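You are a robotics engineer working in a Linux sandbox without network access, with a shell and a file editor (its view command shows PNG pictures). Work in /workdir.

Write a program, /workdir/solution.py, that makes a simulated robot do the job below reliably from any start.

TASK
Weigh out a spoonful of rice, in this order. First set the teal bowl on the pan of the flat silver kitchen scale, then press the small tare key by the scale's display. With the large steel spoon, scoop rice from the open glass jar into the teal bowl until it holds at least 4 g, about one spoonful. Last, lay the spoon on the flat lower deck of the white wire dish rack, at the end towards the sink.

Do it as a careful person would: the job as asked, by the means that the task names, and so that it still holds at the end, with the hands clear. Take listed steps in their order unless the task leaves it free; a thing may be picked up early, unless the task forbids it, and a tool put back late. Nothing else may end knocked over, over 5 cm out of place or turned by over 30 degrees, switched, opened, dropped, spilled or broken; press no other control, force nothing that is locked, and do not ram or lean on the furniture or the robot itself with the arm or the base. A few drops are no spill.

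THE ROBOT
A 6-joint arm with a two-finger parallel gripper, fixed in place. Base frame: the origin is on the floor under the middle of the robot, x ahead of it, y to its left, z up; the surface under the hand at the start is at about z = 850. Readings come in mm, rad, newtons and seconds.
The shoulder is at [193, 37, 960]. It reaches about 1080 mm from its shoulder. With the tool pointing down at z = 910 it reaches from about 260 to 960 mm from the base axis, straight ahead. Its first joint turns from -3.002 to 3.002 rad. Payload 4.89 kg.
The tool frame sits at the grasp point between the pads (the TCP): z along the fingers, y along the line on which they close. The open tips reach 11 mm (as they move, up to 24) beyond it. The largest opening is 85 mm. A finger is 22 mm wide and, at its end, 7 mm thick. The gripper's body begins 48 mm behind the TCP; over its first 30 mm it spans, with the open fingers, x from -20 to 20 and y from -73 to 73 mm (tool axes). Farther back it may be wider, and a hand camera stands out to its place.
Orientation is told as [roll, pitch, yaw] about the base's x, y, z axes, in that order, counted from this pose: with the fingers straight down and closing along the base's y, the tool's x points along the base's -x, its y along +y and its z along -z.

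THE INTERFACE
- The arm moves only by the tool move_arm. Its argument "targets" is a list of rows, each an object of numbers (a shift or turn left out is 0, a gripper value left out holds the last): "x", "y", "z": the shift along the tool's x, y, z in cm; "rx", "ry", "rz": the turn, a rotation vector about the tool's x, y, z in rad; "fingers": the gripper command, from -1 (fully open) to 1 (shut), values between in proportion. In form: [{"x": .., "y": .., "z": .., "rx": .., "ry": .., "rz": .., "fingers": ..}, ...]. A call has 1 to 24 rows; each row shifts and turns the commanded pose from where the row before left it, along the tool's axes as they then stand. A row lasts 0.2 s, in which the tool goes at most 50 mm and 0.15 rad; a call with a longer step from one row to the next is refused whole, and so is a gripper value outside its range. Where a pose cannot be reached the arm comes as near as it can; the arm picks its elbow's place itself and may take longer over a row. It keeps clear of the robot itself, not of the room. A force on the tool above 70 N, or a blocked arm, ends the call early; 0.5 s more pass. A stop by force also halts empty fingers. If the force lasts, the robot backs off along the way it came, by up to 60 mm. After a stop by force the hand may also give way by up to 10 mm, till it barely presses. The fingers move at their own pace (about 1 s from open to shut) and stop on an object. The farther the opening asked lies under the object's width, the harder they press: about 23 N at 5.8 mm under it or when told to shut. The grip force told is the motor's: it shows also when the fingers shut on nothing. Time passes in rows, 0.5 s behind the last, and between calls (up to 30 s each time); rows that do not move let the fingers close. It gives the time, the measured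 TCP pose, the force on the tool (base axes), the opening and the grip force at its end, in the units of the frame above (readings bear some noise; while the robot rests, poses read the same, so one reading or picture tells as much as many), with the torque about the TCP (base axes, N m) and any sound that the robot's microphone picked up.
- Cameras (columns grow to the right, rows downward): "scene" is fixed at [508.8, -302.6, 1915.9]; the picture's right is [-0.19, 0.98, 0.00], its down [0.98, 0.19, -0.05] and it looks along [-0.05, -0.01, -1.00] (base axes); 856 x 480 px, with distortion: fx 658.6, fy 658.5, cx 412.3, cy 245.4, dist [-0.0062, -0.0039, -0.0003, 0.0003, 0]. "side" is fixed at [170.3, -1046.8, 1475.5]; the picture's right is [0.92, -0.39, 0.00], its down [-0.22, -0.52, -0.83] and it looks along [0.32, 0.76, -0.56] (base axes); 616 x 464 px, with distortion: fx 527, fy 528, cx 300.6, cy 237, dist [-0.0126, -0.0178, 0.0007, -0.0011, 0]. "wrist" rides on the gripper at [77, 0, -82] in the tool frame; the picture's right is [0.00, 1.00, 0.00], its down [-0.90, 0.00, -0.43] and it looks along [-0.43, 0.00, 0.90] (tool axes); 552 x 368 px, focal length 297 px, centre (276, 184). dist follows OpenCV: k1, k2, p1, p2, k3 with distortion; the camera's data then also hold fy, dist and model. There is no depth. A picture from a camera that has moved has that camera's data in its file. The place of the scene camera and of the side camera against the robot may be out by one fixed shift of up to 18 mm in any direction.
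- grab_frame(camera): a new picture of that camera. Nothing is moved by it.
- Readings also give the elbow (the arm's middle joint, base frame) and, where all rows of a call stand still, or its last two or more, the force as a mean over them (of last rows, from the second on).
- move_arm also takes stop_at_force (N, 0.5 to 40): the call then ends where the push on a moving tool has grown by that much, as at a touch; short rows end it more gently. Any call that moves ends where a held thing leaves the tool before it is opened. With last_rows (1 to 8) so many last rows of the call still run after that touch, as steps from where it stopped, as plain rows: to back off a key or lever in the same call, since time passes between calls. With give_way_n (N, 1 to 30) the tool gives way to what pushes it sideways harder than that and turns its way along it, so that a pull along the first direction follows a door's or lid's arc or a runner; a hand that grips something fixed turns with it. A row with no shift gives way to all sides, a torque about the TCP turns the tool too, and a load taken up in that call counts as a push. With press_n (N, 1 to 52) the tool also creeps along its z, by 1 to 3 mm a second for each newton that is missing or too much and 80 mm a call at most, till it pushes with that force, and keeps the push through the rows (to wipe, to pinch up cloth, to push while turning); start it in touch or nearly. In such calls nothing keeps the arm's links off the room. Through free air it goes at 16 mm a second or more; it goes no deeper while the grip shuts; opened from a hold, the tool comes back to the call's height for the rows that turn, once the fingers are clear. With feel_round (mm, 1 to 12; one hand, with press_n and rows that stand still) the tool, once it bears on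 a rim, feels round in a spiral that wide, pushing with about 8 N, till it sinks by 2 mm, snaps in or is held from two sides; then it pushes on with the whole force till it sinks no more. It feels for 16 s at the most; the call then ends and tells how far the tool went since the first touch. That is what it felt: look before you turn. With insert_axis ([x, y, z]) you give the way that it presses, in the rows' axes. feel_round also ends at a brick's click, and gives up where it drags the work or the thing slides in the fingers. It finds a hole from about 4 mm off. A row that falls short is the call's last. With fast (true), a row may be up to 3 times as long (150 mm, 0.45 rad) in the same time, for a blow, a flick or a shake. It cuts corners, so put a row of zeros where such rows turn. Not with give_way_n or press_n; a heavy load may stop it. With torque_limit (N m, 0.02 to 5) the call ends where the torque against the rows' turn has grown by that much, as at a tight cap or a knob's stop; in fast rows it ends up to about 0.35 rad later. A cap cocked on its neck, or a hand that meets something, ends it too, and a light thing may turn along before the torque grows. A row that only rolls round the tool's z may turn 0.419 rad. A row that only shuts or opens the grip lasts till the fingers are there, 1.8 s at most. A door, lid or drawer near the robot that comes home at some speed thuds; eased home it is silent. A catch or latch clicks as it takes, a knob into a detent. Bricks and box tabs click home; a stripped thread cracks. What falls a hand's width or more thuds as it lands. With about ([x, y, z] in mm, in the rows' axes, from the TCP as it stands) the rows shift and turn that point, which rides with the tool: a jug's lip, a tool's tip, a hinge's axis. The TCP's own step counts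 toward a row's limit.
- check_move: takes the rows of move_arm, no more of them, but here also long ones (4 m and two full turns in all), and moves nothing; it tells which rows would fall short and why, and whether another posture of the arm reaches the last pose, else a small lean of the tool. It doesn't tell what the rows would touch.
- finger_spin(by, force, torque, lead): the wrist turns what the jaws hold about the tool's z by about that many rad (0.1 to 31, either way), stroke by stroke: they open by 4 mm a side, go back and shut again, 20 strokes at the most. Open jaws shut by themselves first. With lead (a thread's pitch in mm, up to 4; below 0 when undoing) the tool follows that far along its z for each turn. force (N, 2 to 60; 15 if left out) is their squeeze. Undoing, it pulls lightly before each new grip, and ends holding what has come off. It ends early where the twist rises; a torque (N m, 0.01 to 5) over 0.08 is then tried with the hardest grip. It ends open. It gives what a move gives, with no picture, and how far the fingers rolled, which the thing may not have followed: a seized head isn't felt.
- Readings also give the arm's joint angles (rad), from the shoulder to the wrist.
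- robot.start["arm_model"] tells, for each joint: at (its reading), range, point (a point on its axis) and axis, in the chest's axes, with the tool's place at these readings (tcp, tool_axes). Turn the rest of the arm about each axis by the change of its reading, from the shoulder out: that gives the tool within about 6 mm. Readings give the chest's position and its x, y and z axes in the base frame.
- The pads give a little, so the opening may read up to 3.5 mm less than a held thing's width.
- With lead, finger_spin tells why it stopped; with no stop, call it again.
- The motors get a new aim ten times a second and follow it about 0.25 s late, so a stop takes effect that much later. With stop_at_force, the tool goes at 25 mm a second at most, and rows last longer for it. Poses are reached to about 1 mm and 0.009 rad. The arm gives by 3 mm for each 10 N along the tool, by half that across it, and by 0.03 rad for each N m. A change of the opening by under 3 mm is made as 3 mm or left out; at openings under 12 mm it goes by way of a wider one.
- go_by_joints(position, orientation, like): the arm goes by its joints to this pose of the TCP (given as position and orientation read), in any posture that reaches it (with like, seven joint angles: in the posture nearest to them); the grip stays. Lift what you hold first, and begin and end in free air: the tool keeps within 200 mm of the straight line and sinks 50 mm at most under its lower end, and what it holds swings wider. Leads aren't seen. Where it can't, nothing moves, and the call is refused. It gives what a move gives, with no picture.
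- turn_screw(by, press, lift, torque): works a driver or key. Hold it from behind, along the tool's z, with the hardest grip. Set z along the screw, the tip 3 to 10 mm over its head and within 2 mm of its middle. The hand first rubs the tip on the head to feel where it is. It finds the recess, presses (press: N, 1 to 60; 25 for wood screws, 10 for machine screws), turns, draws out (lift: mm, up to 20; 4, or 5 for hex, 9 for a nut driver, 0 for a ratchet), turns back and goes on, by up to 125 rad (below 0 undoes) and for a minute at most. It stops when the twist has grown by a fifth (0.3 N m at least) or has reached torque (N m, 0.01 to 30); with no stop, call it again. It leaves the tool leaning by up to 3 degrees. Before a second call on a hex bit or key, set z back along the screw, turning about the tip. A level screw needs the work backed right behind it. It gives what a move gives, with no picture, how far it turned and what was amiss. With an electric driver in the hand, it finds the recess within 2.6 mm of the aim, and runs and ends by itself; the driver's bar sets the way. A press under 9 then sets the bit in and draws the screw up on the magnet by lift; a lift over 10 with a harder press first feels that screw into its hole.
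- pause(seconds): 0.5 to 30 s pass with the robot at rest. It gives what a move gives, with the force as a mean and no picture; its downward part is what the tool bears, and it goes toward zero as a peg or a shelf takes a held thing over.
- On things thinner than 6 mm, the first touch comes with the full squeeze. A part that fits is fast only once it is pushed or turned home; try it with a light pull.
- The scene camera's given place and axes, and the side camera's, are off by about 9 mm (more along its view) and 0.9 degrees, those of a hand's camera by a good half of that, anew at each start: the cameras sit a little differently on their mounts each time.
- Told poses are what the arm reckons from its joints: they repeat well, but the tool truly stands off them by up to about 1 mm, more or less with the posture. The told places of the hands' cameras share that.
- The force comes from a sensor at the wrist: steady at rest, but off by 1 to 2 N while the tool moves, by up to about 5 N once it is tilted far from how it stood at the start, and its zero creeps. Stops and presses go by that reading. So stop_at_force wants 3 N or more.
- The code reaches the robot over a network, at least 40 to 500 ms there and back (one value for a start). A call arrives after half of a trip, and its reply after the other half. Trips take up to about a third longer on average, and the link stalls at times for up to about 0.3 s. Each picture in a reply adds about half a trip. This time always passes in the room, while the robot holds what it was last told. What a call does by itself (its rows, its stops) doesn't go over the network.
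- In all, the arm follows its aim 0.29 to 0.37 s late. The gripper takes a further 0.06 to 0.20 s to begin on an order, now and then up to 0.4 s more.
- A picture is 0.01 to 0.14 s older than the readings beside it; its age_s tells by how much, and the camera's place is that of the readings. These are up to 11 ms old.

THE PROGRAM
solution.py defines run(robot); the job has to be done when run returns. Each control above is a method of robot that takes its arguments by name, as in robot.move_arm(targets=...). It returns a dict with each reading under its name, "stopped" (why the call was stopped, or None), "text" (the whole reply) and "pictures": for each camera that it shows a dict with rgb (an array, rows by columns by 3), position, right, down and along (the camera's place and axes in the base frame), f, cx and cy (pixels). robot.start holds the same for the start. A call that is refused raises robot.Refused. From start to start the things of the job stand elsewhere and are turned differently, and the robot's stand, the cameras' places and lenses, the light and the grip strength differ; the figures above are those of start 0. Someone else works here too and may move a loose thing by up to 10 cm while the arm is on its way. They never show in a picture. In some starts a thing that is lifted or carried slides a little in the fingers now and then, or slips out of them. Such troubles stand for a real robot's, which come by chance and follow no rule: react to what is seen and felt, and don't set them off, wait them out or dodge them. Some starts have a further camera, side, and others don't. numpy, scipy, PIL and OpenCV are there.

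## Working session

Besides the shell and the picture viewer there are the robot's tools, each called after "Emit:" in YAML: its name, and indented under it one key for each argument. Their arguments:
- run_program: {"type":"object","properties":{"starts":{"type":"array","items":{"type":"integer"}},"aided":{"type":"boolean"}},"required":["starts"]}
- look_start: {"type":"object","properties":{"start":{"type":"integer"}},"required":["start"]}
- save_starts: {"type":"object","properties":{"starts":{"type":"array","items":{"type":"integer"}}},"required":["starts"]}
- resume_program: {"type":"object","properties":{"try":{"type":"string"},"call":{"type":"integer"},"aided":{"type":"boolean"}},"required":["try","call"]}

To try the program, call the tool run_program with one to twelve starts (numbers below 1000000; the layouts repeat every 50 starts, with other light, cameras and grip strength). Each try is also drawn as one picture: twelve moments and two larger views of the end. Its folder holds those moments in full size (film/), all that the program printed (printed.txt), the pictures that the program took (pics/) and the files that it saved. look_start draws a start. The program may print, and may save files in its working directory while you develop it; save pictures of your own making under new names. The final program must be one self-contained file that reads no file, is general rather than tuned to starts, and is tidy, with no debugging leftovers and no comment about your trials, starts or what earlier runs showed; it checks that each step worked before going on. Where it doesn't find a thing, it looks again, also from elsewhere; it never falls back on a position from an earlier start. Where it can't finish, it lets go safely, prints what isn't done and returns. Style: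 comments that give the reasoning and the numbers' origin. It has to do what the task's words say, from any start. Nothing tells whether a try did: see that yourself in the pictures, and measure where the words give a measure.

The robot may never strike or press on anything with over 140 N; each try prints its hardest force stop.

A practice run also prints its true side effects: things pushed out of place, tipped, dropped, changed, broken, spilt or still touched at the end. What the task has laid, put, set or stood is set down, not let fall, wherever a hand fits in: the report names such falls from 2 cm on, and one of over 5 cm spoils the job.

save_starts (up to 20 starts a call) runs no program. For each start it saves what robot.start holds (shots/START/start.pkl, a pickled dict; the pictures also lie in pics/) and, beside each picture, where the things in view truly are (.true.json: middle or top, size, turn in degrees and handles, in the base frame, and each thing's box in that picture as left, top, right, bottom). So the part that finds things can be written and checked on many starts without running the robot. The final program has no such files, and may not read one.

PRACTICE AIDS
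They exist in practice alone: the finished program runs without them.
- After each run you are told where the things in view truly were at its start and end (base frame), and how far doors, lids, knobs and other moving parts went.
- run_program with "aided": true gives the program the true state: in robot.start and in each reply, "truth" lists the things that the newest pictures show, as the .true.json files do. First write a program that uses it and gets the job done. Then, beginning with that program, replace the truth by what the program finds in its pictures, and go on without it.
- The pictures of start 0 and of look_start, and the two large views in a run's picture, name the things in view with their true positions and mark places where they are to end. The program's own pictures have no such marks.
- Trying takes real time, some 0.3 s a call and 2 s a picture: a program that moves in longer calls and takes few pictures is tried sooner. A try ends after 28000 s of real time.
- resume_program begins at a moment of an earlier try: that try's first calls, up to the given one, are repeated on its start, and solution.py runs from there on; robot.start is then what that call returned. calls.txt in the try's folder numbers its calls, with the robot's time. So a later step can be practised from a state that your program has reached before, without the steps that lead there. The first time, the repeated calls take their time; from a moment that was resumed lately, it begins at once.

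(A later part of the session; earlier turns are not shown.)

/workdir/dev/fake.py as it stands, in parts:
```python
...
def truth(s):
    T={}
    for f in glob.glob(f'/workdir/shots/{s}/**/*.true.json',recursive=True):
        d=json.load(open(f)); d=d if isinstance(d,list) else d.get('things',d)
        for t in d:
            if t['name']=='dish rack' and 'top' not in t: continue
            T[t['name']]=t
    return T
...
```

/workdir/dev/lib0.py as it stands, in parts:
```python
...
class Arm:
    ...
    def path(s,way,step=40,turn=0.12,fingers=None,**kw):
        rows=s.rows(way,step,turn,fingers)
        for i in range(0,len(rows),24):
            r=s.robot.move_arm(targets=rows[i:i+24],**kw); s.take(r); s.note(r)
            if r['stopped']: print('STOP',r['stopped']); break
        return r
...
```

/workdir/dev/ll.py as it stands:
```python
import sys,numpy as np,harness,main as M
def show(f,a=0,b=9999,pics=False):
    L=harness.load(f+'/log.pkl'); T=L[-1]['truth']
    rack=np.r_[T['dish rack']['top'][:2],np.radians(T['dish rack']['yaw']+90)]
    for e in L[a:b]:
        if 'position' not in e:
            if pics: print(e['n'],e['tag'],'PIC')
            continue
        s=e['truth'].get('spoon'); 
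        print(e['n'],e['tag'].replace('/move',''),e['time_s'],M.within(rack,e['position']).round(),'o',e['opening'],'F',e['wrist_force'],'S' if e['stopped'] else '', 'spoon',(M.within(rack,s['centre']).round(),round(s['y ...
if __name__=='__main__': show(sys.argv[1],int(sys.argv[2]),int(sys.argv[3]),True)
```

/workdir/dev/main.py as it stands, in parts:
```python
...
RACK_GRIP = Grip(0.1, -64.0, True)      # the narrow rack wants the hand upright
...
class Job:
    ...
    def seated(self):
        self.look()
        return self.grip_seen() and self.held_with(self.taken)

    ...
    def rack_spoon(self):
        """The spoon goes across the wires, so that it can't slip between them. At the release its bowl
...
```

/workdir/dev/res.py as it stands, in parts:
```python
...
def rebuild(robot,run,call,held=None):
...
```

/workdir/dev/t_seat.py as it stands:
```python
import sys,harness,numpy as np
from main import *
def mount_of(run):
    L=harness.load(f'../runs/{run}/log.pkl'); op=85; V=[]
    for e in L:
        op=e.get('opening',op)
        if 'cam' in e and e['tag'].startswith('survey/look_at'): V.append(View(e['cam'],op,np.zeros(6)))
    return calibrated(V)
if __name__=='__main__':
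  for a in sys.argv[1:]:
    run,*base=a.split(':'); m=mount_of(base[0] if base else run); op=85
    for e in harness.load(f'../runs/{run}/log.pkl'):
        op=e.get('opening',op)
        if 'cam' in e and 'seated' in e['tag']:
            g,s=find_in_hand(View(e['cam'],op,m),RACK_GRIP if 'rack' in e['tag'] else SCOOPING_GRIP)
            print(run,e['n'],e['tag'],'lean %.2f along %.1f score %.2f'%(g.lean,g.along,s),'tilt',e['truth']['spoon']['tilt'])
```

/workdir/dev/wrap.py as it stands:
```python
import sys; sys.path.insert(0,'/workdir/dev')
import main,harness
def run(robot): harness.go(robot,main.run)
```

Emit:
resume_program:
  try: "027_start18"
  call: 165
  aided: true

```text
start 18: the program ran to its end; ended at 381 s after 38 calls; force stops 0; side effects: none; picture: runs/032_start18/film.png
truly, at the start (base frame, mm): bowl middle [696.0, -73.0, 880.0], turned 103.0 degrees; kitchen scale pan top [307.0, -575.0, 868.0], turned -132.0 degrees; kitchen scale tare button middle [193.0, -546.0, 869.0], slid to -0.0 (shut 0.0, open 2.0); spoon middle [436.0, -268.0, 853.0], turned -160.0 degrees; rice jar middle [394.0, -445.0, 924.0], turned 57.0 degrees; dish rack top [692.0, -589.0, 901.0], turned -132.0 degrees; kitchen scale middle [294.0, -563.0, 859.0], turned -132.0 degrees; hob power key middle [199.0, -677.0, 856.0], slid to -0.0 (shut 0.0, open 2.0)
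truly, at the end (base frame, mm): bowl middle [306.0, -576.0, 898.0], turned 103.0 degrees; kitchen scale pan top [307.0, -575.0, 868.0], turned -132.0 degrees; kitchen scale tare button middle [193.0, -546.0, 869.0], slid to -0.0 (shut 0.0, open 2.0); spoon middle [698.0, -586.0, 905.0], turned -106.0 degrees; rice jar middle [394.0, -445.0, 924.0], turned 57.0 degrees; dish rack top [692.0, -589.0, 901.0], turned -132.0 degrees; cutlery cup middle [786.0, -657.0, 948.0], turned -132.0 degrees; dish rack middle [648.0, -683.0, 988.0], turned -132.0 degrees; lid middle [584.0, -407.0, 858.0], turned 138.0 degrees; drip tray middle [648.0, -683.0, 869.0], turned -132.0 degrees; tap spout middle [981.0, -331.0, 902.0], turned to 0.0 degrees (shut -28.0, open 28.0); washing-up liquid middle [1073.0, -435.0, 963.0], turned -132.0 degrees; kitchen tap middle [1039.0, -329.0, 943.0], turned to -0.0 degrees (shut 0.0, open 28.0)
truly, parts that move: kitchen scale tare button slides from 0 (shut) to 2 (open) mm: -0 at the start, -0 to -0 on the way, -0 at the end; hob power key slides from 0 (shut) to 2 (open) mm: -0 at the start, -0 to -0 on the way, -0 at the end; left sink cupboard door turns from 0 (shut) to 88 (open) degrees: 0 at the start, 0 to 0 on the way, 0 at the end; tap spout turns from -28 (shut) to 28 (open) degrees: 0 at the start, 0 to 0 on the way, 0 at the end; kitchen tap turns from 0 (shut) to 28 (open) degrees: -0 at the start, -0 to -0 on the way, -0 at the end
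STOP 2 go/lift_spoon/<genexpr>/travel/move stopped in row 7: the held thing left the tool; the commanded pose is now the measured one
False {'name': 'spoon', 'centre': [558.0, -189.0, 853.0], 'size': [189.0, 39.0, 6.0], 'yaw': -72.0, 'tilt': 0, 'foot_top_z': [850.0, 856.0]}
Grip(lean=0.1, along=-64.0, firm=True)
calls 39 pics 9 t 380.6 real 144
```

```bash
cd /workdir/dev; cat > ../solution.py <<'E'
import sys; sys.path.insert(0,'/workdir/dev')
import harness,res
from main import *
def go(robot):
    J=res.rebuild(robot,'027_start19',178,RACK_GRIP)
    ok=J.seated(); print(ok,robot.truth['spoon'])
    J.rack_spoon(); print(J.grip)
def run(robot): harness.go(robot,go)
E
```

```text
(no output)
```

Emit:
resume_program:
  try: "027_start19"
  call: 178
  aided: true

```text
start 19: the program ran to its end; ended at 440 s after 45 calls; force stops 0; side effects: none; picture: runs/033_start19/film.png
truly, at the start (base frame, mm): bowl middle [688.0, -123.0, 880.0], turned -173.0 degrees; kitchen scale pan top [288.0, -594.0, 868.0], turned -132.0 degrees; kitchen scale tare button middle [174.0, -566.0, 869.0], slid to -0.0 (shut 0.0, open 2.0); spoon middle [442.0, -325.0, 853.0], turned 162.0 degrees; rice jar middle [376.0, -447.0, 924.0], turned 77.0 degrees; dish rack top [674.0, -604.0, 901.0], turned -132.0 degrees; kitchen scale middle [275.0, -582.0, 859.0], turned -132.0 degrees; hob power key middle [181.0, -697.0, 856.0], slid to -0.0 (shut 0.0, open 2.0); back ring key middle [145.0, -738.0, 856.0], slid to -0.0 (shut 0.0, open 2.0)
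truly, at the end (base frame, mm): bowl middle [290.0, -592.0, 898.0], turned -171.0 degrees; kitchen scale pan top [288.0, -594.0, 868.0], turned -132.0 degrees; kitchen scale tare button middle [174.0, -566.0, 869.0], slid to -0.0 (shut 0.0, open 2.0); spoon middle [683.0, -601.0, 905.0], turned -106.0 degrees; rice jar middle [376.0, -447.0, 924.0], turned 77.0 degrees; dish rack top [674.0, -604.0, 901.0], turned -132.0 degrees; cutlery cup middle [768.0, -672.0, 948.0], turned -132.0 degrees; dish rack middle [630.0, -699.0, 988.0], turned -132.0 degrees; lid middle [563.0, -423.0, 858.0], turned 138.0 degrees; drip tray middle [630.0, -699.0, 869.0], turned -132.0 degrees; tap spout middle [960.0, -344.0, 902.0], turned to 0.0 degrees (shut -28.0, open 28.0); washing-up liquid middle [1053.0, -447.0, 963.0], turned -132.0 degrees; kitchen tap middle [1018.0, -341.0, 943.0], turned to -0.0 degrees (shut 0.0, open 28.0)
truly, parts that move: kitchen scale tare button slides from 0 (shut) to 2 (open) mm: -0 at the start, -0 to 2 on the way, -0 at the end; hob power key slides from 0 (shut) to 2 (open) mm: -0 at the start, -0 to -0 on the way, -0 at the end; back ring key slides from 0 (shut) to 2 (open) mm: -0 at the start, -0 to -0 on the way, -0 at the end; front ring key slides from 0 (shut) to 2 (open) mm: -0 at the start, -0 to -0 on the way, -0 at the end; hob minus key slides from 0 (shut) to 2 (open) mm: -0 at the start, -0 to -0 on the way, -0 at the end; tap spout turns from -28 (shut) to 28 (open) degrees: 0 at the start, 0 to 0 on the way, 0 at the end; kitchen tap turns from 0 (shut) to 28 (open) degrees: -0 at the start, -0 to -0 on the way, -0 at the end; cutlery drawer slides from 0 (shut) to 350 (open) mm: 0 at the start, 0 to 0 on the way, 0 at the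 end
False {'name': 'spoon', 'centre': [740.0, -498.0, 1001.0], 'size': [189.0, 39.0, 6.0], 'yaw': 38.0, 'tilt': 119, 'foot_top_z': [919.0, 1084.0]}
Grip(lean=0.1, along=-64.0, firm=True)
calls 46 pics 11 t 439.6 real 287
```

```bash
cd /workdir/dev; python3 ll.py ../runs/033_start19 0 50 | grep -v "PIC\|take_spoon" | sed 's/go\///; s/array//g; s/<genexpr>.//' | cut -c1-170; python3 t_seat.py 033_start19:027_start19 032_start18:027_start18; cp wrap.py ../solution.py; cp main.py main_034.py
```

```text
0  352.2 [-36.  59. 235.] o 12.0 F [0.9, 2.0, 1.3]  spoon (([-22., 123., 151.]), 80, 119)
2 rack_spoon/hold_spoon/lay_on_edge/lay_spoon/travel 357.4 [-376.  210.  197.] o 12.0 F [0.4, -0.5, 0.7]  spoon (([-329.,  185.,  105.]), -28, 63)
3 rack_spoon/hold_spoon/lay_on_edge/lay_spoon 362.9 [-431.  241.  117.] o 12.0 F [0.2, -0.1, 1.9]  spoon (([-358.,  201.,   51.]), -29, 34)
4 rack_spoon/hold_spoon/lay_on_edge/lay_spoon 368.4 [-476.  265.   37.] o 12.0 F [-0.2, 0.7, 1.1]  spoon (([-403.,  225.,    9.]), -29, 4)
5 rack_spoon/hold_spoon/lay_on_edge/lay_spoon 370.5 [-479.  267.   20.] o 12.0 F [-1.5, 1.5, 9.7]  spoon (([-411.,  230.,    9.]), -29, 9)
6 rack_spoon/hold_spoon/lay_on_edge/lay_spoon/release_spoon/open_to 372.7 [-479.  267.   19.] o 24.1 F [-0.3, 0.9, 0.0]  spoon (([-411.,  230.,    3.]), -29, 0)
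7 rack_spoon/hold_spoon/lay_on_edge/lay_spoon/release_spoon/rise 374.2 [-479.  267.   77.] o 24.1 F [0.0, -0.6, 0.5]  spoon (([-411.,  230.,    3.]), -29, 0)
9 rack_spoon/hold_spoon/search/travel 380.1 [-373.  235.  275.] o 24.1 F [-0.2, 0.4, 0.9]  spoon (([-411.,  230.,    3.]), -29, 0)
20 rack_spoon/hold_spoon/lay_on_edge/slide_spoon 400.1 [-432.  241.   30.] o 12.0 F [-0.3, 0.3, 0.4]  spoon (([-421.,  234.,    7.]), -29, 0)
21 rack_spoon/hold_spoon/lay_on_edge/slide_spoon 401.0 [-432.  240.   28.] o 12.0 F [0.4, 0.3, -0.1]  spoon (([-421.,  234.,    5.]), -29, 0)
22 rack_spoon/hold_spoon/lay_on_edge/slide_spoon/release_spoon/open_to 402.3 [-432.  240.   28.] o 23.5 F [-0.2, 0.0, 0.4]  spoon (([-421.,  234.,    3.]), -29, 0)
23 rack_spoon/hold_spoon/lay_on_edge/slide_spoon/release_spoon/rise 403.8 [-432.  241.   87.] o 23.5 F [-0.5, 0.0, 0.3]  spoon (([-421.,  234.,    3.]), -29, 0)
34 rack_spoon/hold_spoon/lift_spoon/travel 419.3 [-409.  229.   46.] o 12.0 F [0.2, 0.4, -0.4]  spoon (([-351.,  198.,   28.]), -29, 4)
35 rack_spoon/hold_spoon/lift_spoon/travel 421.6 [-409.  227.  206.] o 12.0 F [-0.1, 0.5, -0.5]  spoon (([-352.,  196.,  188.]), -29, 4)
37 rack_spoon/travel 425.9 [-33.  59. 233.] o 12.0 F [-0.5, 0.8, -0.8]  spoon (([  2.,   7., 209.]), -61, 27)
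39 rack_spoon/lay_spoon/travel 427.4 [-33.  59. 233.] o 12.0 F [-0.6, 0.8, -0.6]  spoon (([  2.,   7., 208.]), -61, 27)
40 rack_spoon/lay_spoon 432.9 [-34.  59. 115.] o 12.0 F [-0.5, 1.3, -0.6]  spoon (([ 1.,  6., 90.]), -61, 27)
41 rack_spoon/lay_spoon 434.8 [-34.  58.  86.] o 12.0 F [0.6, 0.5, 2.9]  spoon (([ 1.,  5., 65.]), -63, 22)
42 rack_spoon/lay_spoon/release_spoon/open_to 436.1 [-34.  58.  84.] o 23.5 F [-0.5, 1.0, -0.4]  spoon (([ 5.,  8., 55.]), -64, 0)
43 rack_spoon/lay_spoon/release_spoon/rise 437.6 [-35.  58. 145.] o 23.5 F [0.0, 0.8, -0.5]  spoon (([ 5.,  8., 55.]), -64, 0)
45 rack_spoon/rise 439.6 [-35.  58. 240.] o 23.5 F [-0.3, 0.2, -0.8]  spoon (([ 5.,  8., 55.]), -64, 0)
033_start19 1 go/seated/look lean 0.92 along -64.0 score 0.08 tilt 119
033_start19 36 go/rack_spoon/hold_spoon/seated/look lean 0.10 along -64.0 score 0.38 tilt 4
033_start19 38 go/rack_spoon/seated/look lean 0.10 along -64.0 score 0.26 tilt 27
032_start18 29 go/rack_spoon/hold_spoon/seated/look lean 0.10 along -64.0 score 0.51 tilt 0
032_start18 31 go/rack_spoon/seated/look lean 0.10 along -64.0 score 0.39 tilt 25
```

Emit:
run_program:
  starts: [16,60,19,54,58,59,61,65,66,67,68,69]
  aided: true

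```text
start 16: the program ran to its end; ended at 311 s after 146 calls; force stops 0; side effects: none; picture: runs/034_start16/film.png
truly, at the start (base frame, mm): bowl middle [607.0, -102.0, 880.0], turned -72.0 degrees; kitchen scale pan top [219.0, -545.0, 868.0], turned -135.0 degrees; kitchen scale tare button middle [106.0, -511.0, 869.0], slid to -0.0 (shut 0.0, open 2.0); spoon middle [386.0, -251.0, 853.0], turned 173.0 degrees; rice jar middle [329.0, -415.0, 924.0], turned -30.0 degrees; dish rack top [603.0, -575.0, 901.0], turned -135.0 degrees; lid middle [502.0, -389.0, 858.0], turned 135.0 degrees; kitchen scale middle [206.0, -532.0, 859.0], turned -135.0 degrees
truly, at the end (base frame, mm): bowl middle [220.0, -544.0, 898.0], turned -70.0 degrees; kitchen scale pan top [219.0, -545.0, 868.0], turned -135.0 degrees; kitchen scale tare button middle [106.0, -511.0, 869.0], slid to -0.0 (shut 0.0, open 2.0); spoon middle [609.0, -572.0, 905.0], turned -108.0 degrees; rice jar middle [329.0, -415.0, 924.0], turned -30.0 degrees; dish rack top [603.0, -575.0, 901.0], turned -135.0 degrees; cutlery cup middle [693.0, -647.0, 948.0], turned -135.0 degrees; dish rack middle [554.0, -667.0, 988.0], turned -135.0 degrees; drip tray middle [554.0, -667.0, 869.0], turned -135.0 degrees; lid middle [502.0, -389.0, 858.0], turned 135.0 degrees; tap spout middle [902.0, -330.0, 902.0], turned to 0.0 degrees (shut -28.0, open 28.0); washing-up liquid middle [990.0, -437.0, 963.0], turned -135.0 degrees; kitchen tap middle [960.0, -330.0, 943.0], turned to -0.0 degrees (shut 0.0, open 28.0)
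truly, parts that move: kitchen scale tare button slides from 0 (shut) to 2 (open) mm: -0 at the start, -0 to 2 on the way, -0 at the end; hob power key slides from 0 (shut) to 2 (open) mm: -0 at the start, -0 to -0 on the way, -0 at the end; back ring key slides from 0 (shut) to 2 (open) mm: -0 at the start, -0 to -0 on the way, -0 at the end; front ring key slides from 0 (shut) to 2 (open) mm: -0 at the start, -0 to -0 on the way, -0 at the end; hob minus key slides from 0 (shut) to 2 (open) mm: -0 at the start, -0 to -0 on the way, -0 at the end; tap spout turns from -28 (shut) to 28 (open) degrees: 0 at the start, 0 to 0 on the way, 0 at the end; kitchen tap turns from 0 (shut) to 28 (open) degrees: -0 at the start, -0 to -0 on the way, -0 at the end; cutlery drawer slides from 0 (shut) to 350 (open) mm: 0 at the start, 0 to 0 on the way, 0 at the end
The scale shows 2 g.
The scale shows 4 g.
The scale shows 5 g.
Done.
calls 147 pics 41 t 310.5 real 1580

start 60: the program ran to its end; ended at 402 s after 174 calls; force stops 0; side effects: none; picture: runs/034_start60/film.png
truly, at the start (base frame, mm): bowl middle [673.0, -70.0, 880.0], turned -102.0 degrees; kitchen scale pan top [344.0, -517.0, 868.0], turned -129.0 degrees; kitchen scale tare button middle [228.0, -495.0, 869.0], slid to -0.0 (shut 0.0, open 2.0); spoon middle [492.0, -175.0, 853.0], turned -129.0 degrees; rice jar middle [390.0, -346.0, 924.0], turned -78.0 degrees; dish rack top [729.0, -508.0, 901.0], turned -129.0 degrees; lid middle [609.0, -333.0, 858.0], turned 141.0 degrees
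truly, at the end (base frame, mm): bowl middle [345.0, -517.0, 898.0], turned -103.0 degrees; kitchen scale pan top [344.0, -517.0, 868.0], turned -129.0 degrees; kitchen scale tare button middle [228.0, -495.0, 869.0], slid to -0.0 (shut 0.0, open 2.0); spoon middle [733.0, -504.0, 905.0], turned -103.0 degrees; rice jar middle [390.0, -346.0, 924.0], turned -78.0 degrees; dish rack top [729.0, -508.0, 901.0], turned -129.0 degrees; cutlery cup middle [826.0, -570.0, 948.0], turned -129.0 degrees; dish rack middle [690.0, -605.0, 988.0], turned -129.0 degrees; drip tray middle [690.0, -605.0, 869.0], turned -129.0 degrees; lid middle [609.0, -333.0, 858.0], turned 141.0 degrees; tap spout middle [1002.0, -233.0, 902.0], turned to 0.0 degrees (shut -28.0, open 28.0); washing-up liquid middle [1100.0, -331.0, 963.0], turned -129.0 degrees; kitchen tap middle [1059.0, -227.0, 943.0], turned to -0.0 degrees (shut 0.0, open 28.0)
truly, parts that move: kitchen scale tare button slides from 0 (shut) to 2 (open) mm: -0 at the start, -0 to 1.2 on the way, -0 at the end; hob power key slides from 0 (shut) to 2 (open) mm: -0 at the start, -0 to -0 on the way, -0 at the end; back ring key slides from 0 (shut) to 2 (open) mm: -0 at the start, -0 to -0 on the way, -0 at the end; front ring key slides from 0 (shut) to 2 (open) mm: -0 at the start, -0 to -0 on the way, -0 at the end; hob minus key slides from 0 (shut) to 2 (open) mm: -0 at the start, -0 to -0 on the way, -0 at the end; tap spout turns from -28 (shut) to 28 (open) degrees: 0 at the start, 0 to 0 on the way, 0 at the end; kitchen tap turns from 0 (shut) to 28 (open) degrees: -0 at the start, -0 to -0 on the way, -0 at the end; hob plus key slides from 0 (shut) to 2 (open) mm: -0 at the start, -0 to -0 on the way, -0 at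 the end
The scale shows 2 g.
The scale shows 4 g.
The scale shows 5 g.
Done.
calls 175 pics 50 t 401.9 real 1903

start 19: the program ran to its end; ended at 418 s after 208 calls; force stops 0; side effects: none; picture: runs/034_start19/film.png
truly, at the start (base frame, mm): bowl middle [688.0, -123.0, 880.0], turned -173.0 degrees; kitchen scale pan top [288.0, -594.0, 868.0], turned -132.0 degrees; kitchen scale tare button middle [174.0, -566.0, 869.0], slid to -0.0 (shut 0.0, open 2.0); spoon middle [442.0, -325.0, 853.0], turned 162.0 degrees; rice jar middle [376.0, -447.0, 924.0], turned 77.0 degrees; dish rack top [674.0, -604.0, 901.0], turned -132.0 degrees; kitchen scale middle [275.0, -582.0, 859.0], turned -132.0 degrees; hob power key middle [181.0, -697.0, 856.0], slid to -0.0 (shut 0.0, open 2.0); back ring key middle [145.0, -738.0, 856.0], slid to -0.0 (shut 0.0, open 2.0)
truly, at the end (base frame, mm): bowl middle [289.0, -593.0, 898.0], turned -171.0 degrees; kitchen scale pan top [288.0, -594.0, 868.0], turned -132.0 degrees; kitchen scale tare button middle [174.0, -566.0, 869.0], slid to -0.0 (shut 0.0, open 2.0); spoon middle [681.0, -606.0, 905.0], turned -103.0 degrees; rice jar middle [376.0, -447.0, 924.0], turned 77.0 degrees; dish rack top [674.0, -604.0, 901.0], turned -132.0 degrees; cutlery cup middle [768.0, -672.0, 948.0], turned -132.0 degrees; dish rack middle [630.0, -699.0, 988.0], turned -132.0 degrees; lid middle [563.0, -423.0, 858.0], turned 138.0 degrees; drip tray middle [630.0, -699.0, 869.0], turned -132.0 degrees; tap spout middle [960.0, -344.0, 902.0], turned to 0.0 degrees (shut -28.0, open 28.0); washing-up liquid middle [1053.0, -447.0, 963.0], turned -132.0 degrees; kitchen tap middle [1018.0, -341.0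, 943.0], turned to -0.0 degrees (shut 0.0, open 28.0)
truly, parts that move: kitchen scale tare button slides from 0 (shut) to 2 (open) mm: -0 at the start, -0 to 1.5 on the way, -0 at the end; hob power key slides from 0 (shut) to 2 (open) mm: -0 at the start, -0 to -0 on the way, -0 at the end; back ring key slides from 0 (shut) to 2 (open) mm: -0 at the start, -0 to -0 on the way, -0 at the end; front ring key slides from 0 (shut) to 2 (open) mm: -0 at the start, -0 to -0 on the way, -0 at the end; hob minus key slides from 0 (shut) to 2 (open) mm: -0 at the start, -0 to -0 on the way, -0 at the end; tap spout turns from -28 (shut) to 28 (open) degrees: 0 at the start, 0 to 0 on the way, 0 at the end; kitchen tap turns from 0 (shut) to 28 (open) degrees: -0 at the start, -0 to -0 on the way, -0 at the end; hob plus key slides from 0 (shut) to 2 (open) mm: -0 at the start, -0 to -0 on the way, -0 at the end
The scale shows 0 g.
The scale shows 2 g.
The scale shows 2 g.
The scale shows 3 g.
The scale shows 4 g.
The scale shows 5 g.
Done.
calls 209 pics 56 t 418.0 real 2231

start 54: the program ran to its end; ended at 112 s after 87 calls; force stops 0; side effects: none; picture: runs/034_start54/film.png
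truly, at the start (base frame, mm): bowl middle [591.0, -130.0, 880.0], turned -118.0 degrees; kitchen scale pan top [218.0, -536.0, 868.0], turned -140.0 degrees; kitchen scale tare button middle [109.0, -491.0, 869.0], slid to -0.0 (shut 0.0, open 2.0); spoon middle [431.0, -229.0, 853.0], turned -140.0 degrees; rice jar middle [321.0, -369.0, 924.0], turned 175.0 degrees; dish rack top [597.0, -603.0, 901.0], turned -140.0 degrees
truly, at the end (base frame, mm): bowl middle [660.0, -132.0, 880.0], turned -118.0 degrees; kitchen scale pan top [218.0, -536.0, 868.0], turned -140.0 degrees; kitchen scale tare button middle [109.0, -491.0, 869.0], slid to -0.0 (shut 0.0, open 2.0); spoon middle [431.0, -229.0, 853.0], turned -140.0 degrees; rice jar middle [321.0, -369.0, 924.0], turned 175.0 degrees; dish rack top [597.0, -603.0, 901.0], turned -140.0 degrees; lid middle [514.0, -408.0, 858.0], turned 130.0 degrees; tap spout middle [919.0, -388.0, 902.0], turned to 0.0 degrees (shut -28.0, open 28.0)
truly, parts that move: kitchen scale tare button slides from 0 (shut) to 2 (open) mm: -0 at the start, -0 to -0 on the way, -0 at the end; hob power key slides from 0 (shut) to 2 (open) mm: -0 at the start, -0 to -0 on the way, -0 at the end; back ring key slides from 0 (shut) to 2 (open) mm: -0 at the start, -0 to -0 on the way, -0 at the end; front ring key slides from 0 (shut) to 2 (open) mm: -0 at the start, -0 to -0 on the way, -0 at the end; hob minus key slides from 0 (shut) to 2 (open) mm: -0 at the start, -0 to -0 on the way, -0 at the end; tap spout turns from -28 (shut) to 28 (open) degrees: 0 at the start, 0 to 0 on the way, 0 at the end; kitchen tap turns from 0 (shut) to 28 (open) degrees: -0 at the start, -0 to -0 on the way, -0 at the end; left sink cupboard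 door turns from 0 (shut) to 88 (open) degrees: 0 at the start, 0 to 0 on the way, 0 at the end
Not done: setting the bowl on the scale, taring, scooping the rice, laying the spoon in the rack (the bowl would not get onto the pan).
calls 88 pics 33 t 112.3 real 400

start 58: the program ran to its end; ended at 460 s after 234 calls; force stops 0; side effects: none; picture: runs/034_start58/film.png
truly, at the start (base frame, mm): bowl middle [610.0, -155.0, 880.0], turned -178.0 degrees; kitchen scale pan top [170.0, -564.0, 868.0], turned -138.0 degrees; kitchen scale tare button middle [59.0, -524.0, 869.0], slid to -0.0 (shut 0.0, open 2.0); spoon middle [385.0, -279.0, 853.0], turned -133.0 degrees; rice jar middle [289.0, -434.0, 924.0], turned -80.0 degrees; dish rack top [551.0, -618.0, 901.0], turned -138.0 degrees; lid middle [462.0, -425.0, 858.0], turned 132.0 degrees
truly, at the end (base frame, mm): bowl middle [169.0, -565.0, 898.0], turned -177.0 degrees; kitchen scale pan top [170.0, -564.0, 868.0], turned -138.0 degrees; kitchen scale tare button middle [59.0, -524.0, 869.0], slid to -0.0 (shut 0.0, open 2.0); spoon middle [502.0, -642.0, 907.0], turned -137.0 degrees; rice jar middle [289.0, -434.0, 924.0], turned -80.0 degrees; dish rack top [551.0, -618.0, 901.0], turned -138.0 degrees; cutlery cup middle [638.0, -696.0, 948.0], turned -137.0 degrees; dish rack middle [497.0, -707.0, 988.0], turned -138.0 degrees; drip tray middle [497.0, -707.0, 869.0], turned -138.0 degrees; lid middle [462.0, -425.0, 858.0], turned 132.0 degrees; tap spout middle [865.0, -391.0, 902.0], turned to 0.0 degrees (shut -28.0, open 28.0); washing-up liquid middle [946.0, -504.0, 963.0], turned -138.0 degrees; kitchen tap middle [923.0, -395.0, 943.0], turned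 to -0.0 degrees (shut 0.0, open 28.0)
truly, parts that move: kitchen scale tare button slides from 0 (shut) to 2 (open) mm: -0 at the start, -0 to 1.6 on the way, -0 at the end; hob power key slides from 0 (shut) to 2 (open) mm: -0 at the start, -0 to -0 on the way, -0 at the end; back ring key slides from 0 (shut) to 2 (open) mm: -0 at the start, -0 to -0 on the way, -0 at the end; front ring key slides from 0 (shut) to 2 (open) mm: -0 at the start, -0 to -0 on the way, -0 at the end; tap spout turns from -28 (shut) to 28 (open) degrees: 0 at the start, 0 to 0 on the way, 0 at the end; kitchen tap turns from 0 (shut) to 28 (open) degrees: -0 at the start, -0 to -0 on the way, -0 at the end; hob minus key slides from 0 (shut) to 2 (open) mm: -0 at the start, -0 to -0 on the way, -0 at the end; left sink cupboard door turns from 0 (shut) to 88 (open) degrees: 0 at the start, 0 to 0 on the way, 0 at the end
STOP 60 fill_bowl/hold_spoon/lay_on_edge/slide_spoon/move stopped in row 6: the held thing left the tool; the commanded pose is now the measured one
The scale shows 2 g.
The scale shows 3 g.
The scale shows 4 g.
The scale shows 5 g.
STOP 196 rack_spoon/hold_spoon/lift_spoon/<genexpr>/travel/move stopped in row 5: the held thing left the tool; the commanded pose is now the measured one
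Done.
calls 235 pics 67 t 459.7 real 2166

start 59: the program ran to its end; ended at 372 s after 172 calls; force stops 0; side effects: none; picture: runs/034_start59/film.png
truly, at the start (base frame, mm): bowl middle [617.0, -239.0, 880.0], turned -37.0 degrees; kitchen scale pan top [217.0, -619.0, 868.0], turned -138.0 degrees; kitchen scale tare button middle [107.0, -578.0, 869.0], slid to -0.0 (shut 0.0, open 2.0); spoon middle [458.0, -343.0, 853.0], turned -162.0 degrees; rice jar middle [375.0, -554.0, 924.0], turned 94.0 degrees; dish rack top [598.0, -675.0, 901.0], turned -138.0 degrees
truly, at the end (base frame, mm): bowl middle [219.0, -620.0, 898.0], turned -38.0 degrees; kitchen scale pan top [217.0, -619.0, 868.0], turned -138.0 degrees; kitchen scale tare button middle [107.0, -578.0, 869.0], slid to -0.0 (shut 0.0, open 2.0); spoon middle [602.0, -672.0, 905.0], turned -113.0 degrees; rice jar middle [375.0, -554.0, 924.0], turned 94.0 degrees; dish rack top [598.0, -675.0, 901.0], turned -138.0 degrees; cutlery cup middle [684.0, -753.0, 948.0], turned -138.0 degrees; dish rack middle [544.0, -764.0, 988.0], turned -138.0 degrees; lid middle [510.0, -482.0, 858.0], turned 132.0 degrees; drip tray middle [544.0, -764.0, 869.0], turned -138.0 degrees; tap spout middle [914.0, -450.0, 902.0], turned to 0.0 degrees (shut -28.0, open 28.0); washing-up liquid middle [994.0, -563.0, 963.0], turned -138.0 degrees; kitchen tap middle [971.0, -454.0, 943.0], turned to -0.0 degrees (shut 0.0, open 28.0)
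truly, parts that move: kitchen scale tare button slides from 0 (shut) to 2 (open) mm: -0 at the start, -0 to 1.5 on the way, -0 at the end; hob power key slides from 0 (shut) to 2 (open) mm: -0 at the start, -0 to -0 on the way, -0 at the end; back ring key slides from 0 (shut) to 2 (open) mm: -0 at the start, -0 to -0 on the way, -0 at the end; front ring key slides from 0 (shut) to 2 (open) mm: -0 at the start, -0 to -0 on the way, -0 at the end; hob minus key slides from 0 (shut) to 2 (open) mm: -0 at the start, -0 to -0 on the way, -0 at the end; tap spout turns from -28 (shut) to 28 (open) degrees: 0 at the start, 0 to 0 on the way, 0 at the end; kitchen tap turns from 0 (shut) to 28 (open) degrees: -0 at the start, -0 to -0 on the way, -0 at the end; left sink cupboard door turns from 0 (shut) to 88 (open) degrees: 0 at the start, 0 to 0 on the way, 0 at the end
The scale shows 0 g.
The scale shows 2 g.
The scale shows 2 g.
The scale shows 4 g.
The scale shows 5 g.
Done.
calls 173 pics 47 t 371.4 real 1909

start 61: the program ran to its end; ended at 415 s after 193 calls; force stops 0; side effects: none; picture: runs/034_start61/film.png
truly, at the start (base frame, mm): bowl middle [629.0, -83.0, 880.0], turned 40.0 degrees; kitchen scale pan top [268.0, -528.0, 868.0], turned -130.0 degrees; kitchen scale tare button middle [153.0, -503.0, 869.0], slid to -0.0 (shut 0.0, open 2.0); spoon middle [399.0, -163.0, 853.0], turned -126.0 degrees; rice jar middle [395.0, -406.0, 924.0], turned -122.0 degrees; dish rack top [653.0, -526.0, 901.0], turned -130.0 degrees; kitchen scale middle [254.0, -516.0, 859.0], turned -130.0 degrees; hob power key middle [164.0, -634.0, 856.0], slid to -0.0 (shut 0.0, open 2.0); back ring key middle [129.0, -676.0, 856.0],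 slid to -0.0 (shut 0.0, open 2.0); front ring key middle [94.0, -718.0, 856.0], slid to -0.0 (shut 0.0, open 2.0); hob minus key middle [58.0, -761.0, 856.0], slid to -0.0 (shut 0.0, open 2.0)
truly, at the end (base frame, mm): bowl middle [270.0, -529.0, 898.0], turned 38.0 degrees; kitchen scale pan top [268.0, -528.0, 868.0], turned -130.0 degrees; kitchen scale tare button middle [153.0, -503.0, 869.0], slid to -0.0 (shut 0.0, open 2.0); spoon middle [658.0, -522.0, 905.0], turned -104.0 degrees; rice jar middle [395.0, -406.0, 924.0], turned -122.0 degrees; dish rack top [653.0, -526.0, 901.0], turned -130.0 degrees; cutlery cup middle [749.0, -590.0, 948.0], turned -130.0 degrees; dish rack middle [612.0, -622.0, 988.0], turned -130.0 degrees; lid middle [537.0, -348.0, 858.0], turned 140.0 degrees; drip tray middle [612.0, -622.0, 869.0], turned -130.0 degrees; tap spout middle [931.0, -257.0, 902.0], turned to 0.0 degrees (shut -28.0, open 28.0); washing-up liquid middle [1028.0, -356.0, 963.0], turned -130.0 degrees; kitchen tap middle [989.0, -252.0, 943.0], turned to -0.0 degrees (shut 0.0, open 28.0)
truly, parts that move: kitchen scale tare button slides from 0 (shut) to 2 (open) mm: -0 at the start, -0 to 1.6 on the way, -0 at the end; hob power key slides from 0 (shut) to 2 (open) mm: -0 at the start, -0 to -0 on the way, -0 at the end; back ring key slides from 0 (shut) to 2 (open) mm: -0 at the start, -0 to -0 on the way, -0 at the end; front ring key slides from 0 (shut) to 2 (open) mm: -0 at the start, -0 to -0 on the way, -0 at the end; hob minus key slides from 0 (shut) to 2 (open) mm: -0 at the start, -0 to -0 on the way, -0 at the end; tap spout turns from -28 (shut) to 28 (open) degrees: 0 at the start, 0 to 0 on the way, 0 at the end; kitchen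 tap turns from 0 (shut) to 28 (open) degrees: -0 at the start, -0 to -0 on the way, -0 at the end; left sink cupboard door turns from 0 (shut) to 88 (open) degrees: 0 at the start, 0 to 0 on the way, 0 at the end
The scale shows 0 g.
The scale shows 2 g.
The scale shows 3 g.
The scale shows 4 g.
The scale shows 4 g.
The scale shows 4 g.
The scale shows 5 g.
Done.
calls 194 pics 51 t 414.8 real 2339

start 65: the program ran to its end; ended at 422 s after 183 calls; force stops 0; side effects: none; picture: runs/034_start65/film.png
truly, at the start (base frame, mm): bowl middle [671.0, -126.0, 880.0], turned -48.0 degrees; kitchen scale pan top [214.0, -555.0, 868.0], turned -139.0 degrees; kitchen scale tare button middle [105.0, -513.0, 869.0], slid to -0.0 (shut 0.0, open 2.0); spoon middle [425.0, -271.0, 853.0], turned -62.0 degrees; rice jar middle [340.0, -424.0, 924.0], turned 172.0 degrees; dish rack top [595.0, -616.0, 901.0], turned -139.0 degrees; lid middle [509.0, -422.0, 858.0], turned 131.0 degrees
truly, at the end (base frame, mm): bowl middle [217.0, -556.0, 898.0], turned -49.0 degrees; kitchen scale pan top [214.0, -555.0, 868.0], turned -139.0 degrees; kitchen scale tare button middle [105.0, -513.0, 869.0], slid to -0.0 (shut 0.0, open 2.0); spoon middle [602.0, -612.0, 905.0], turned -113.0 degrees; rice jar middle [340.0, -424.0, 924.0], turned 172.0 degrees; dish rack top [595.0, -616.0, 901.0], turned -139.0 degrees; cutlery cup middle [679.0, -696.0, 948.0], turned -139.0 degrees; dish rack middle [539.0, -705.0, 988.0], turned -139.0 degrees; lid middle [509.0, -422.0, 858.0], turned 131.0 degrees; drip tray middle [539.0, -705.0, 869.0], turned -139.0 degrees; tap spout middle [913.0, -396.0, 902.0], turned to 0.0 degrees (shut -28.0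, open 28.0); washing-up liquid middle [992.0, -510.0, 963.0], turned -139.0 degrees; kitchen tap middle [971.0, -401.0, 943.0], turned to -0.0 degrees (shut 0.0, open 28.0)
truly, parts that move: kitchen scale tare button slides from 0 (shut) to 2 (open) mm: -0 at the start, -0 to 2 on the way, -0 at the end; hob power key slides from 0 (shut) to 2 (open) mm: -0 at the start, -0 to -0 on the way, -0 at the end; back ring key slides from 0 (shut) to 2 (open) mm: -0 at the start, -0 to -0 on the way, -0 at the end; front ring key slides from 0 (shut) to 2 (open) mm: -0 at the start, -0 to -0 on the way, -0 at the end; hob minus key slides from 0 (shut) to 2 (open) mm: -0 at the start, -0 to -0 on the way, -0 at the end; tap spout turns from -28 (shut) to 28 (open) degrees: 0 at the start, 0 to 0 on the way, 0 at the end; kitchen tap turns from 0 (shut) to 28 (open) degrees: -0 at the start, -0 to -0 on the way, -0 at the end; left sink cupboard door turns from 0 (shut) to 88 (open) degrees: 0 at the start, 0 to 0 on the way, 0 at the end
The scale shows 0 g.
The scale shows 2 g.
The scale shows 3 g.
The scale shows 3 g.
The scale shows 4 g.
The scale shows 5 g.
Done.
calls 184 pics 49 t 422.1 real 2109

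start 66: the program ran to its end; ended at 309 s after 155 calls; force stops 0; side effects: none; picture: runs/034_start66/film.png
truly, at the start (base frame, mm): bowl middle [607.0, -102.0, 880.0], turned -72.0 degrees; kitchen scale pan top [219.0, -545.0, 868.0], turned -135.0 degrees; kitchen scale tare button middle [106.0, -511.0, 869.0], slid to -0.0 (shut 0.0, open 2.0); spoon middle [386.0, -251.0, 853.0], turned 173.0 degrees; rice jar middle [329.0, -415.0, 924.0], turned -30.0 degrees; dish rack top [603.0, -575.0, 901.0], turned -135.0 degrees; lid middle [502.0, -389.0, 858.0], turned 135.0 degrees
truly, at the end (base frame, mm): bowl middle [218.0, -544.0, 898.0], turned -71.0 degrees; kitchen scale pan top [219.0, -545.0, 868.0], turned -135.0 degrees; kitchen scale tare button middle [106.0, -511.0, 869.0], slid to -0.0 (shut 0.0, open 2.0); spoon middle [604.0, -570.0, 905.0], turned -110.0 degrees; rice jar middle [329.0, -415.0, 924.0], turned -30.0 degrees; dish rack top [603.0, -575.0, 901.0], turned -135.0 degrees; cutlery cup middle [693.0, -647.0, 948.0], turned -135.0 degrees; dish rack middle [554.0, -667.0, 988.0], turned -135.0 degrees; lid middle [502.0, -389.0, 858.0], turned 135.0 degrees; drip tray middle [554.0, -667.0, 869.0], turned -135.0 degrees; tap spout middle [902.0, -330.0, 902.0], turned to 0.0 degrees (shut -28.0, open 28.0); washing-up liquid middle [990.0, -437.0, 963.0], turned -135.0 degrees; kitchen tap middle [960.0, -330.0, 943.0], turned to -0.0 degrees (shut 0.0, open 28.0)
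truly, parts that move: kitchen scale tare button slides from 0 (shut) to 2 (open) mm: -0 at the start, -0 to 1.4 on the way, -0 at the end; hob power key slides from 0 (shut) to 2 (open) mm: -0 at the start, -0 to -0 on the way, -0 at the end; back ring key slides from 0 (shut) to 2 (open) mm: -0 at the start, -0 to -0 on the way, -0 at the end; front ring key slides from 0 (shut) to 2 (open) mm: -0 at the start, -0 to -0 on the way, -0 at the end; hob minus key slides from 0 (shut) to 2 (open) mm: -0 at the start, -0 to -0 on the way, -0 at the end; tap spout turns from -28 (shut) to 28 (open) degrees: 0 at the start, 0 to 0 on the way, 0 at the end; kitchen tap turns from 0 (shut) to 28 (open) degrees: -0 at the start, -0 to -0 on the way, -0 at the end; cutlery drawer slides from 0 (shut) to 350 (open) mm: 0 at the start, 0 to 0 on the way, 0 at the end
The scale shows 0 g.
The scale shows 3 g.
The scale shows 4 g.
The scale shows 5 g.
Done.
calls 156 pics 42 t 308.6 real 1553

start 67: the program ran to its end; ended at 344 s after 167 calls; force stops 0; side effects: none; picture: runs/034_start67/film.png
truly, at the start (base frame, mm): bowl middle [596.0, -44.0, 880.0], turned -44.0 degrees; kitchen scale pan top [251.0, -521.0, 868.0], turned -133.0 degrees; kitchen scale tare button middle [137.0, -490.0, 869.0], slid to -0.0 (shut 0.0, open 2.0); spoon middle [391.0, -181.0, 853.0], turned -139.0 degrees; rice jar middle [434.0, -419.0, 924.0], turned 146.0 degrees; dish rack top [635.0, -543.0, 901.0], turned -133.0 degrees; kitchen scale middle [237.0, -509.0, 859.0], turned -133.0 degrees; hob power key middle [140.0, -621.0, 856.0], slid to -0.0 (shut 0.0, open 2.0)
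truly, at the end (base frame, mm): bowl middle [249.0, -522.0, 898.0], turned -44.0 degrees; kitchen scale pan top [251.0, -521.0, 868.0], turned -133.0 degrees; kitchen scale tare button middle [137.0, -490.0, 869.0], slid to -0.0 (shut 0.0, open 2.0); spoon middle [641.0, -539.0, 905.0], turned -108.0 degrees; rice jar middle [434.0, -419.0, 924.0], turned 146.0 degrees; dish rack top [635.0, -543.0, 901.0], turned -133.0 degrees; cutlery cup middle [727.0, -613.0, 948.0], turned -133.0 degrees; dish rack middle [589.0, -636.0, 988.0], turned -133.0 degrees; drip tray middle [589.0, -636.0, 869.0], turned -133.0 degrees; lid middle [530.0, -358.0, 858.0], turned 137.0 degrees; tap spout middle [929.0, -291.0, 902.0], turned to 0.0 degrees (shut -28.0, open 28.0); washing-up liquid middle [1019.0, -396.0, 963.0], turned -133.0 degrees; kitchen tap middle [987.0, -289.0, 943.0], turned to -0.0 degrees (shut 0.0, open 28.0)
truly, parts that move: kitchen scale tare button slides from 0 (shut) to 2 (open) mm: -0 at the start, -0 to 1.3 on the way, -0 at the end; hob power key slides from 0 (shut) to 2 (open) mm: -0 at the start, -0 to -0 on the way, -0 at the end; back ring key slides from 0 (shut) to 2 (open) mm: -0 at the start, -0 to -0 on the way, -0 at the end; front ring key slides from 0 (shut) to 2 (open) mm: -0 at the start, -0 to -0 on the way, -0 at the end; hob minus key slides from 0 (shut) to 2 (open) mm: -0 at the start, -0 to -0 on the way, -0 at the end; tap spout turns from -28 (shut) to 28 (open) degrees: 0 at the start, 0 to 0 on the way, 0 at the end; left sink cupboard door turns from 0 (shut) to 88 (open) degrees: 0 at the start, 0 to 0 on the way, 0 at the end; hob plus key slides from 0 (shut) to 2 (open) mm: -0 at the start, -0 to -0 on the way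, -0 at the end
The scale shows 0 g.
The scale shows 2 g.
The scale shows 3 g.
The scale shows 4 g.
The scale shows 5 g.
Done.
calls 168 pics 45 t 344.1 real 1833

start 68: the program ran to its end; ended at 307 s after 142 calls; force stops 0; side effects: none; picture: runs/034_start68/film.png
truly, at the start (base frame, mm): bowl middle [696.0, -73.0, 880.0], turned 103.0 degrees; kitchen scale pan top [307.0, -575.0, 868.0], turned -132.0 degrees; kitchen scale tare button middle [193.0, -546.0, 869.0], slid to -0.0 (shut 0.0, open 2.0); spoon middle [436.0, -268.0, 853.0], turned -160.0 degrees; rice jar middle [394.0, -445.0, 924.0], turned 57.0 degrees; dish rack top [692.0, -589.0, 901.0], turned -132.0 degrees; lid middle [584.0, -407.0, 858.0], turned 138.0 degrees; kitchen scale middle [294.0, -563.0, 859.0], turned -132.0 degrees
truly, at the end (base frame, mm): bowl middle [307.0, -575.0, 898.0], turned 103.0 degrees; kitchen scale pan top [307.0, -575.0, 868.0], turned -132.0 degrees; kitchen scale tare button middle [193.0, -546.0, 869.0], slid to -0.0 (shut 0.0, open 2.0); spoon middle [698.0, -585.0, 905.0], turned -106.0 degrees; rice jar middle [394.0, -445.0, 924.0], turned 57.0 degrees; dish rack top [692.0, -589.0, 901.0], turned -132.0 degrees; cutlery cup middle [786.0, -657.0, 948.0], turned -132.0 degrees; dish rack middle [648.0, -683.0, 988.0], turned -132.0 degrees; drip tray middle [648.0, -683.0, 869.0], turned -132.0 degrees; lid middle [584.0, -407.0, 858.0], turned 138.0 degrees; tap spout middle [981.0, -331.0, 902.0], turned to 0.0 degrees (shut -28.0, open 28.0); washing-up liquid middle [1073.0, -435.0, 963.0], turned -132.0 degrees; kitchen tap middle [1039.0, -329.0, 943.0], turned to -0.0 degrees (shut 0.0, open 28.0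)
truly, parts that move: kitchen scale tare button slides from 0 (shut) to 2 (open) mm: -0 at the start, -0 to 1.6 on the way, -0 at the end; hob power key slides from 0 (shut) to 2 (open) mm: -0 at the start, -0 to -0 on the way, -0 at the end; back ring key slides from 0 (shut) to 2 (open) mm: -0 at the start, -0 to -0 on the way, -0 at the end; front ring key slides from 0 (shut) to 2 (open) mm: -0 at the start, -0 to -0 on the way, -0 at the end; hob minus key slides from 0 (shut) to 2 (open) mm: -0 at the start, -0 to -0 on the way, -0 at the end; tap spout turns from -28 (shut) to 28 (open) degrees: 0 at the start, 0 to 0 on the way, 0 at the end; kitchen tap turns from 0 (shut) to 28 (open) degrees: -0 at the start, -0 to -0 on the way, -0 at the end; hob plus key slides from 0 (shut) to 2 (open) mm: -0 at the start, -0 to -0 on the way, -0 at the end
The scale shows 2 g.
The scale shows 3 g.
The scale shows 5 g.
Done.
calls 143 pics 39 t 306.6 real 1446

start 69: the program ran to its end; ended at 458 s after 197 calls; force stops 0; side effects: none; picture: runs/034_start69/film.png
truly, at the start (base frame, mm): bowl middle [688.0, -123.0, 880.0], turned -173.0 degrees; kitchen scale pan top [288.0, -594.0, 868.0], turned -132.0 degrees; kitchen scale tare button middle [174.0, -566.0, 869.0], slid to -0.0 (shut 0.0, open 2.0); spoon middle [442.0, -325.0, 853.0], turned 162.0 degrees; rice jar middle [376.0, -447.0, 924.0], turned 77.0 degrees; dish rack top [674.0, -604.0, 901.0], turned -132.0 degrees; kitchen scale middle [275.0, -582.0, 859.0], turned -132.0 degrees; hob power key middle [181.0, -697.0, 856.0], slid to -0.0 (shut 0.0, open 2.0); back ring key middle [145.0, -738.0, 856.0], slid to -0.0 (shut 0.0, open 2.0)
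truly, at the end (base frame, mm): bowl middle [288.0, -593.0, 898.0], turned -170.0 degrees; kitchen scale pan top [288.0, -594.0, 868.0], turned -132.0 degrees; kitchen scale tare button middle [174.0, -566.0, 869.0], slid to -0.0 (shut 0.0, open 2.0); spoon middle [678.0, -597.0, 905.0], turned -104.0 degrees; rice jar middle [376.0, -447.0, 924.0], turned 77.0 degrees; dish rack top [674.0, -604.0, 901.0], turned -132.0 degrees; cutlery cup middle [768.0, -672.0, 948.0], turned -132.0 degrees; dish rack middle [630.0, -699.0, 988.0], turned -132.0 degrees; lid middle [563.0, -423.0, 858.0], turned 138.0 degrees; drip tray middle [630.0, -699.0, 869.0], turned -132.0 degrees; tap spout middle [960.0, -344.0, 902.0], turned to 0.0 degrees (shut -28.0, open 28.0); washing-up liquid middle [1053.0, -447.0, 963.0], turned -132.0 degrees; kitchen tap middle [1018.0, -341.0, 943.0], turned to -0.0 degrees (shut 0.0, open 28.0); egg cup middle [840.0, -512.0, 1508.0], turned -135.0 degrees
truly, parts that move: kitchen scale tare button slides from 0 (shut) to 2 (open) mm: -0 at the start, -0 to 1 on the way, -0 at the end; hob power key slides from 0 (shut) to 2 (open) mm: -0 at the start, -0 to -0 on the way, -0 at the end; back ring key slides from 0 (shut) to 2 (open) mm: -0 at the start, -0 to -0 on the way, -0 at the end; front ring key slides from 0 (shut) to 2 (open) mm: -0 at the start, -0 to -0 on the way, -0 at the end; hob minus key slides from 0 (shut) to 2 (open) mm: -0 at the start, -0 to -0 on the way, -0 at the end; tap spout turns from -28 (shut) to 28 (open) degrees: 0 at the start, 0 to 0 on the way, 0 at the end; kitchen tap turns from 0 (shut) to 28 (open) degrees: -0 at the start, -0 to -0 on the way, -0 at the end; hob plus key slides from 0 (shut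) to 2 (open) mm: -0 at the start, -0 to -0 on the way, -0 at the end
NOTE 2 survey/move out of reach, approached as far as the arm can  would meet the robot's body; short by 5.0 mm and 0.122 rad)
The scale shows 0 g.
The scale shows 2 g.
The scale shows 3 g.
The scale shows 4 g.
The scale shows 6 g.
Done.
calls 198 pics 54 t 457.4 real 2283
```

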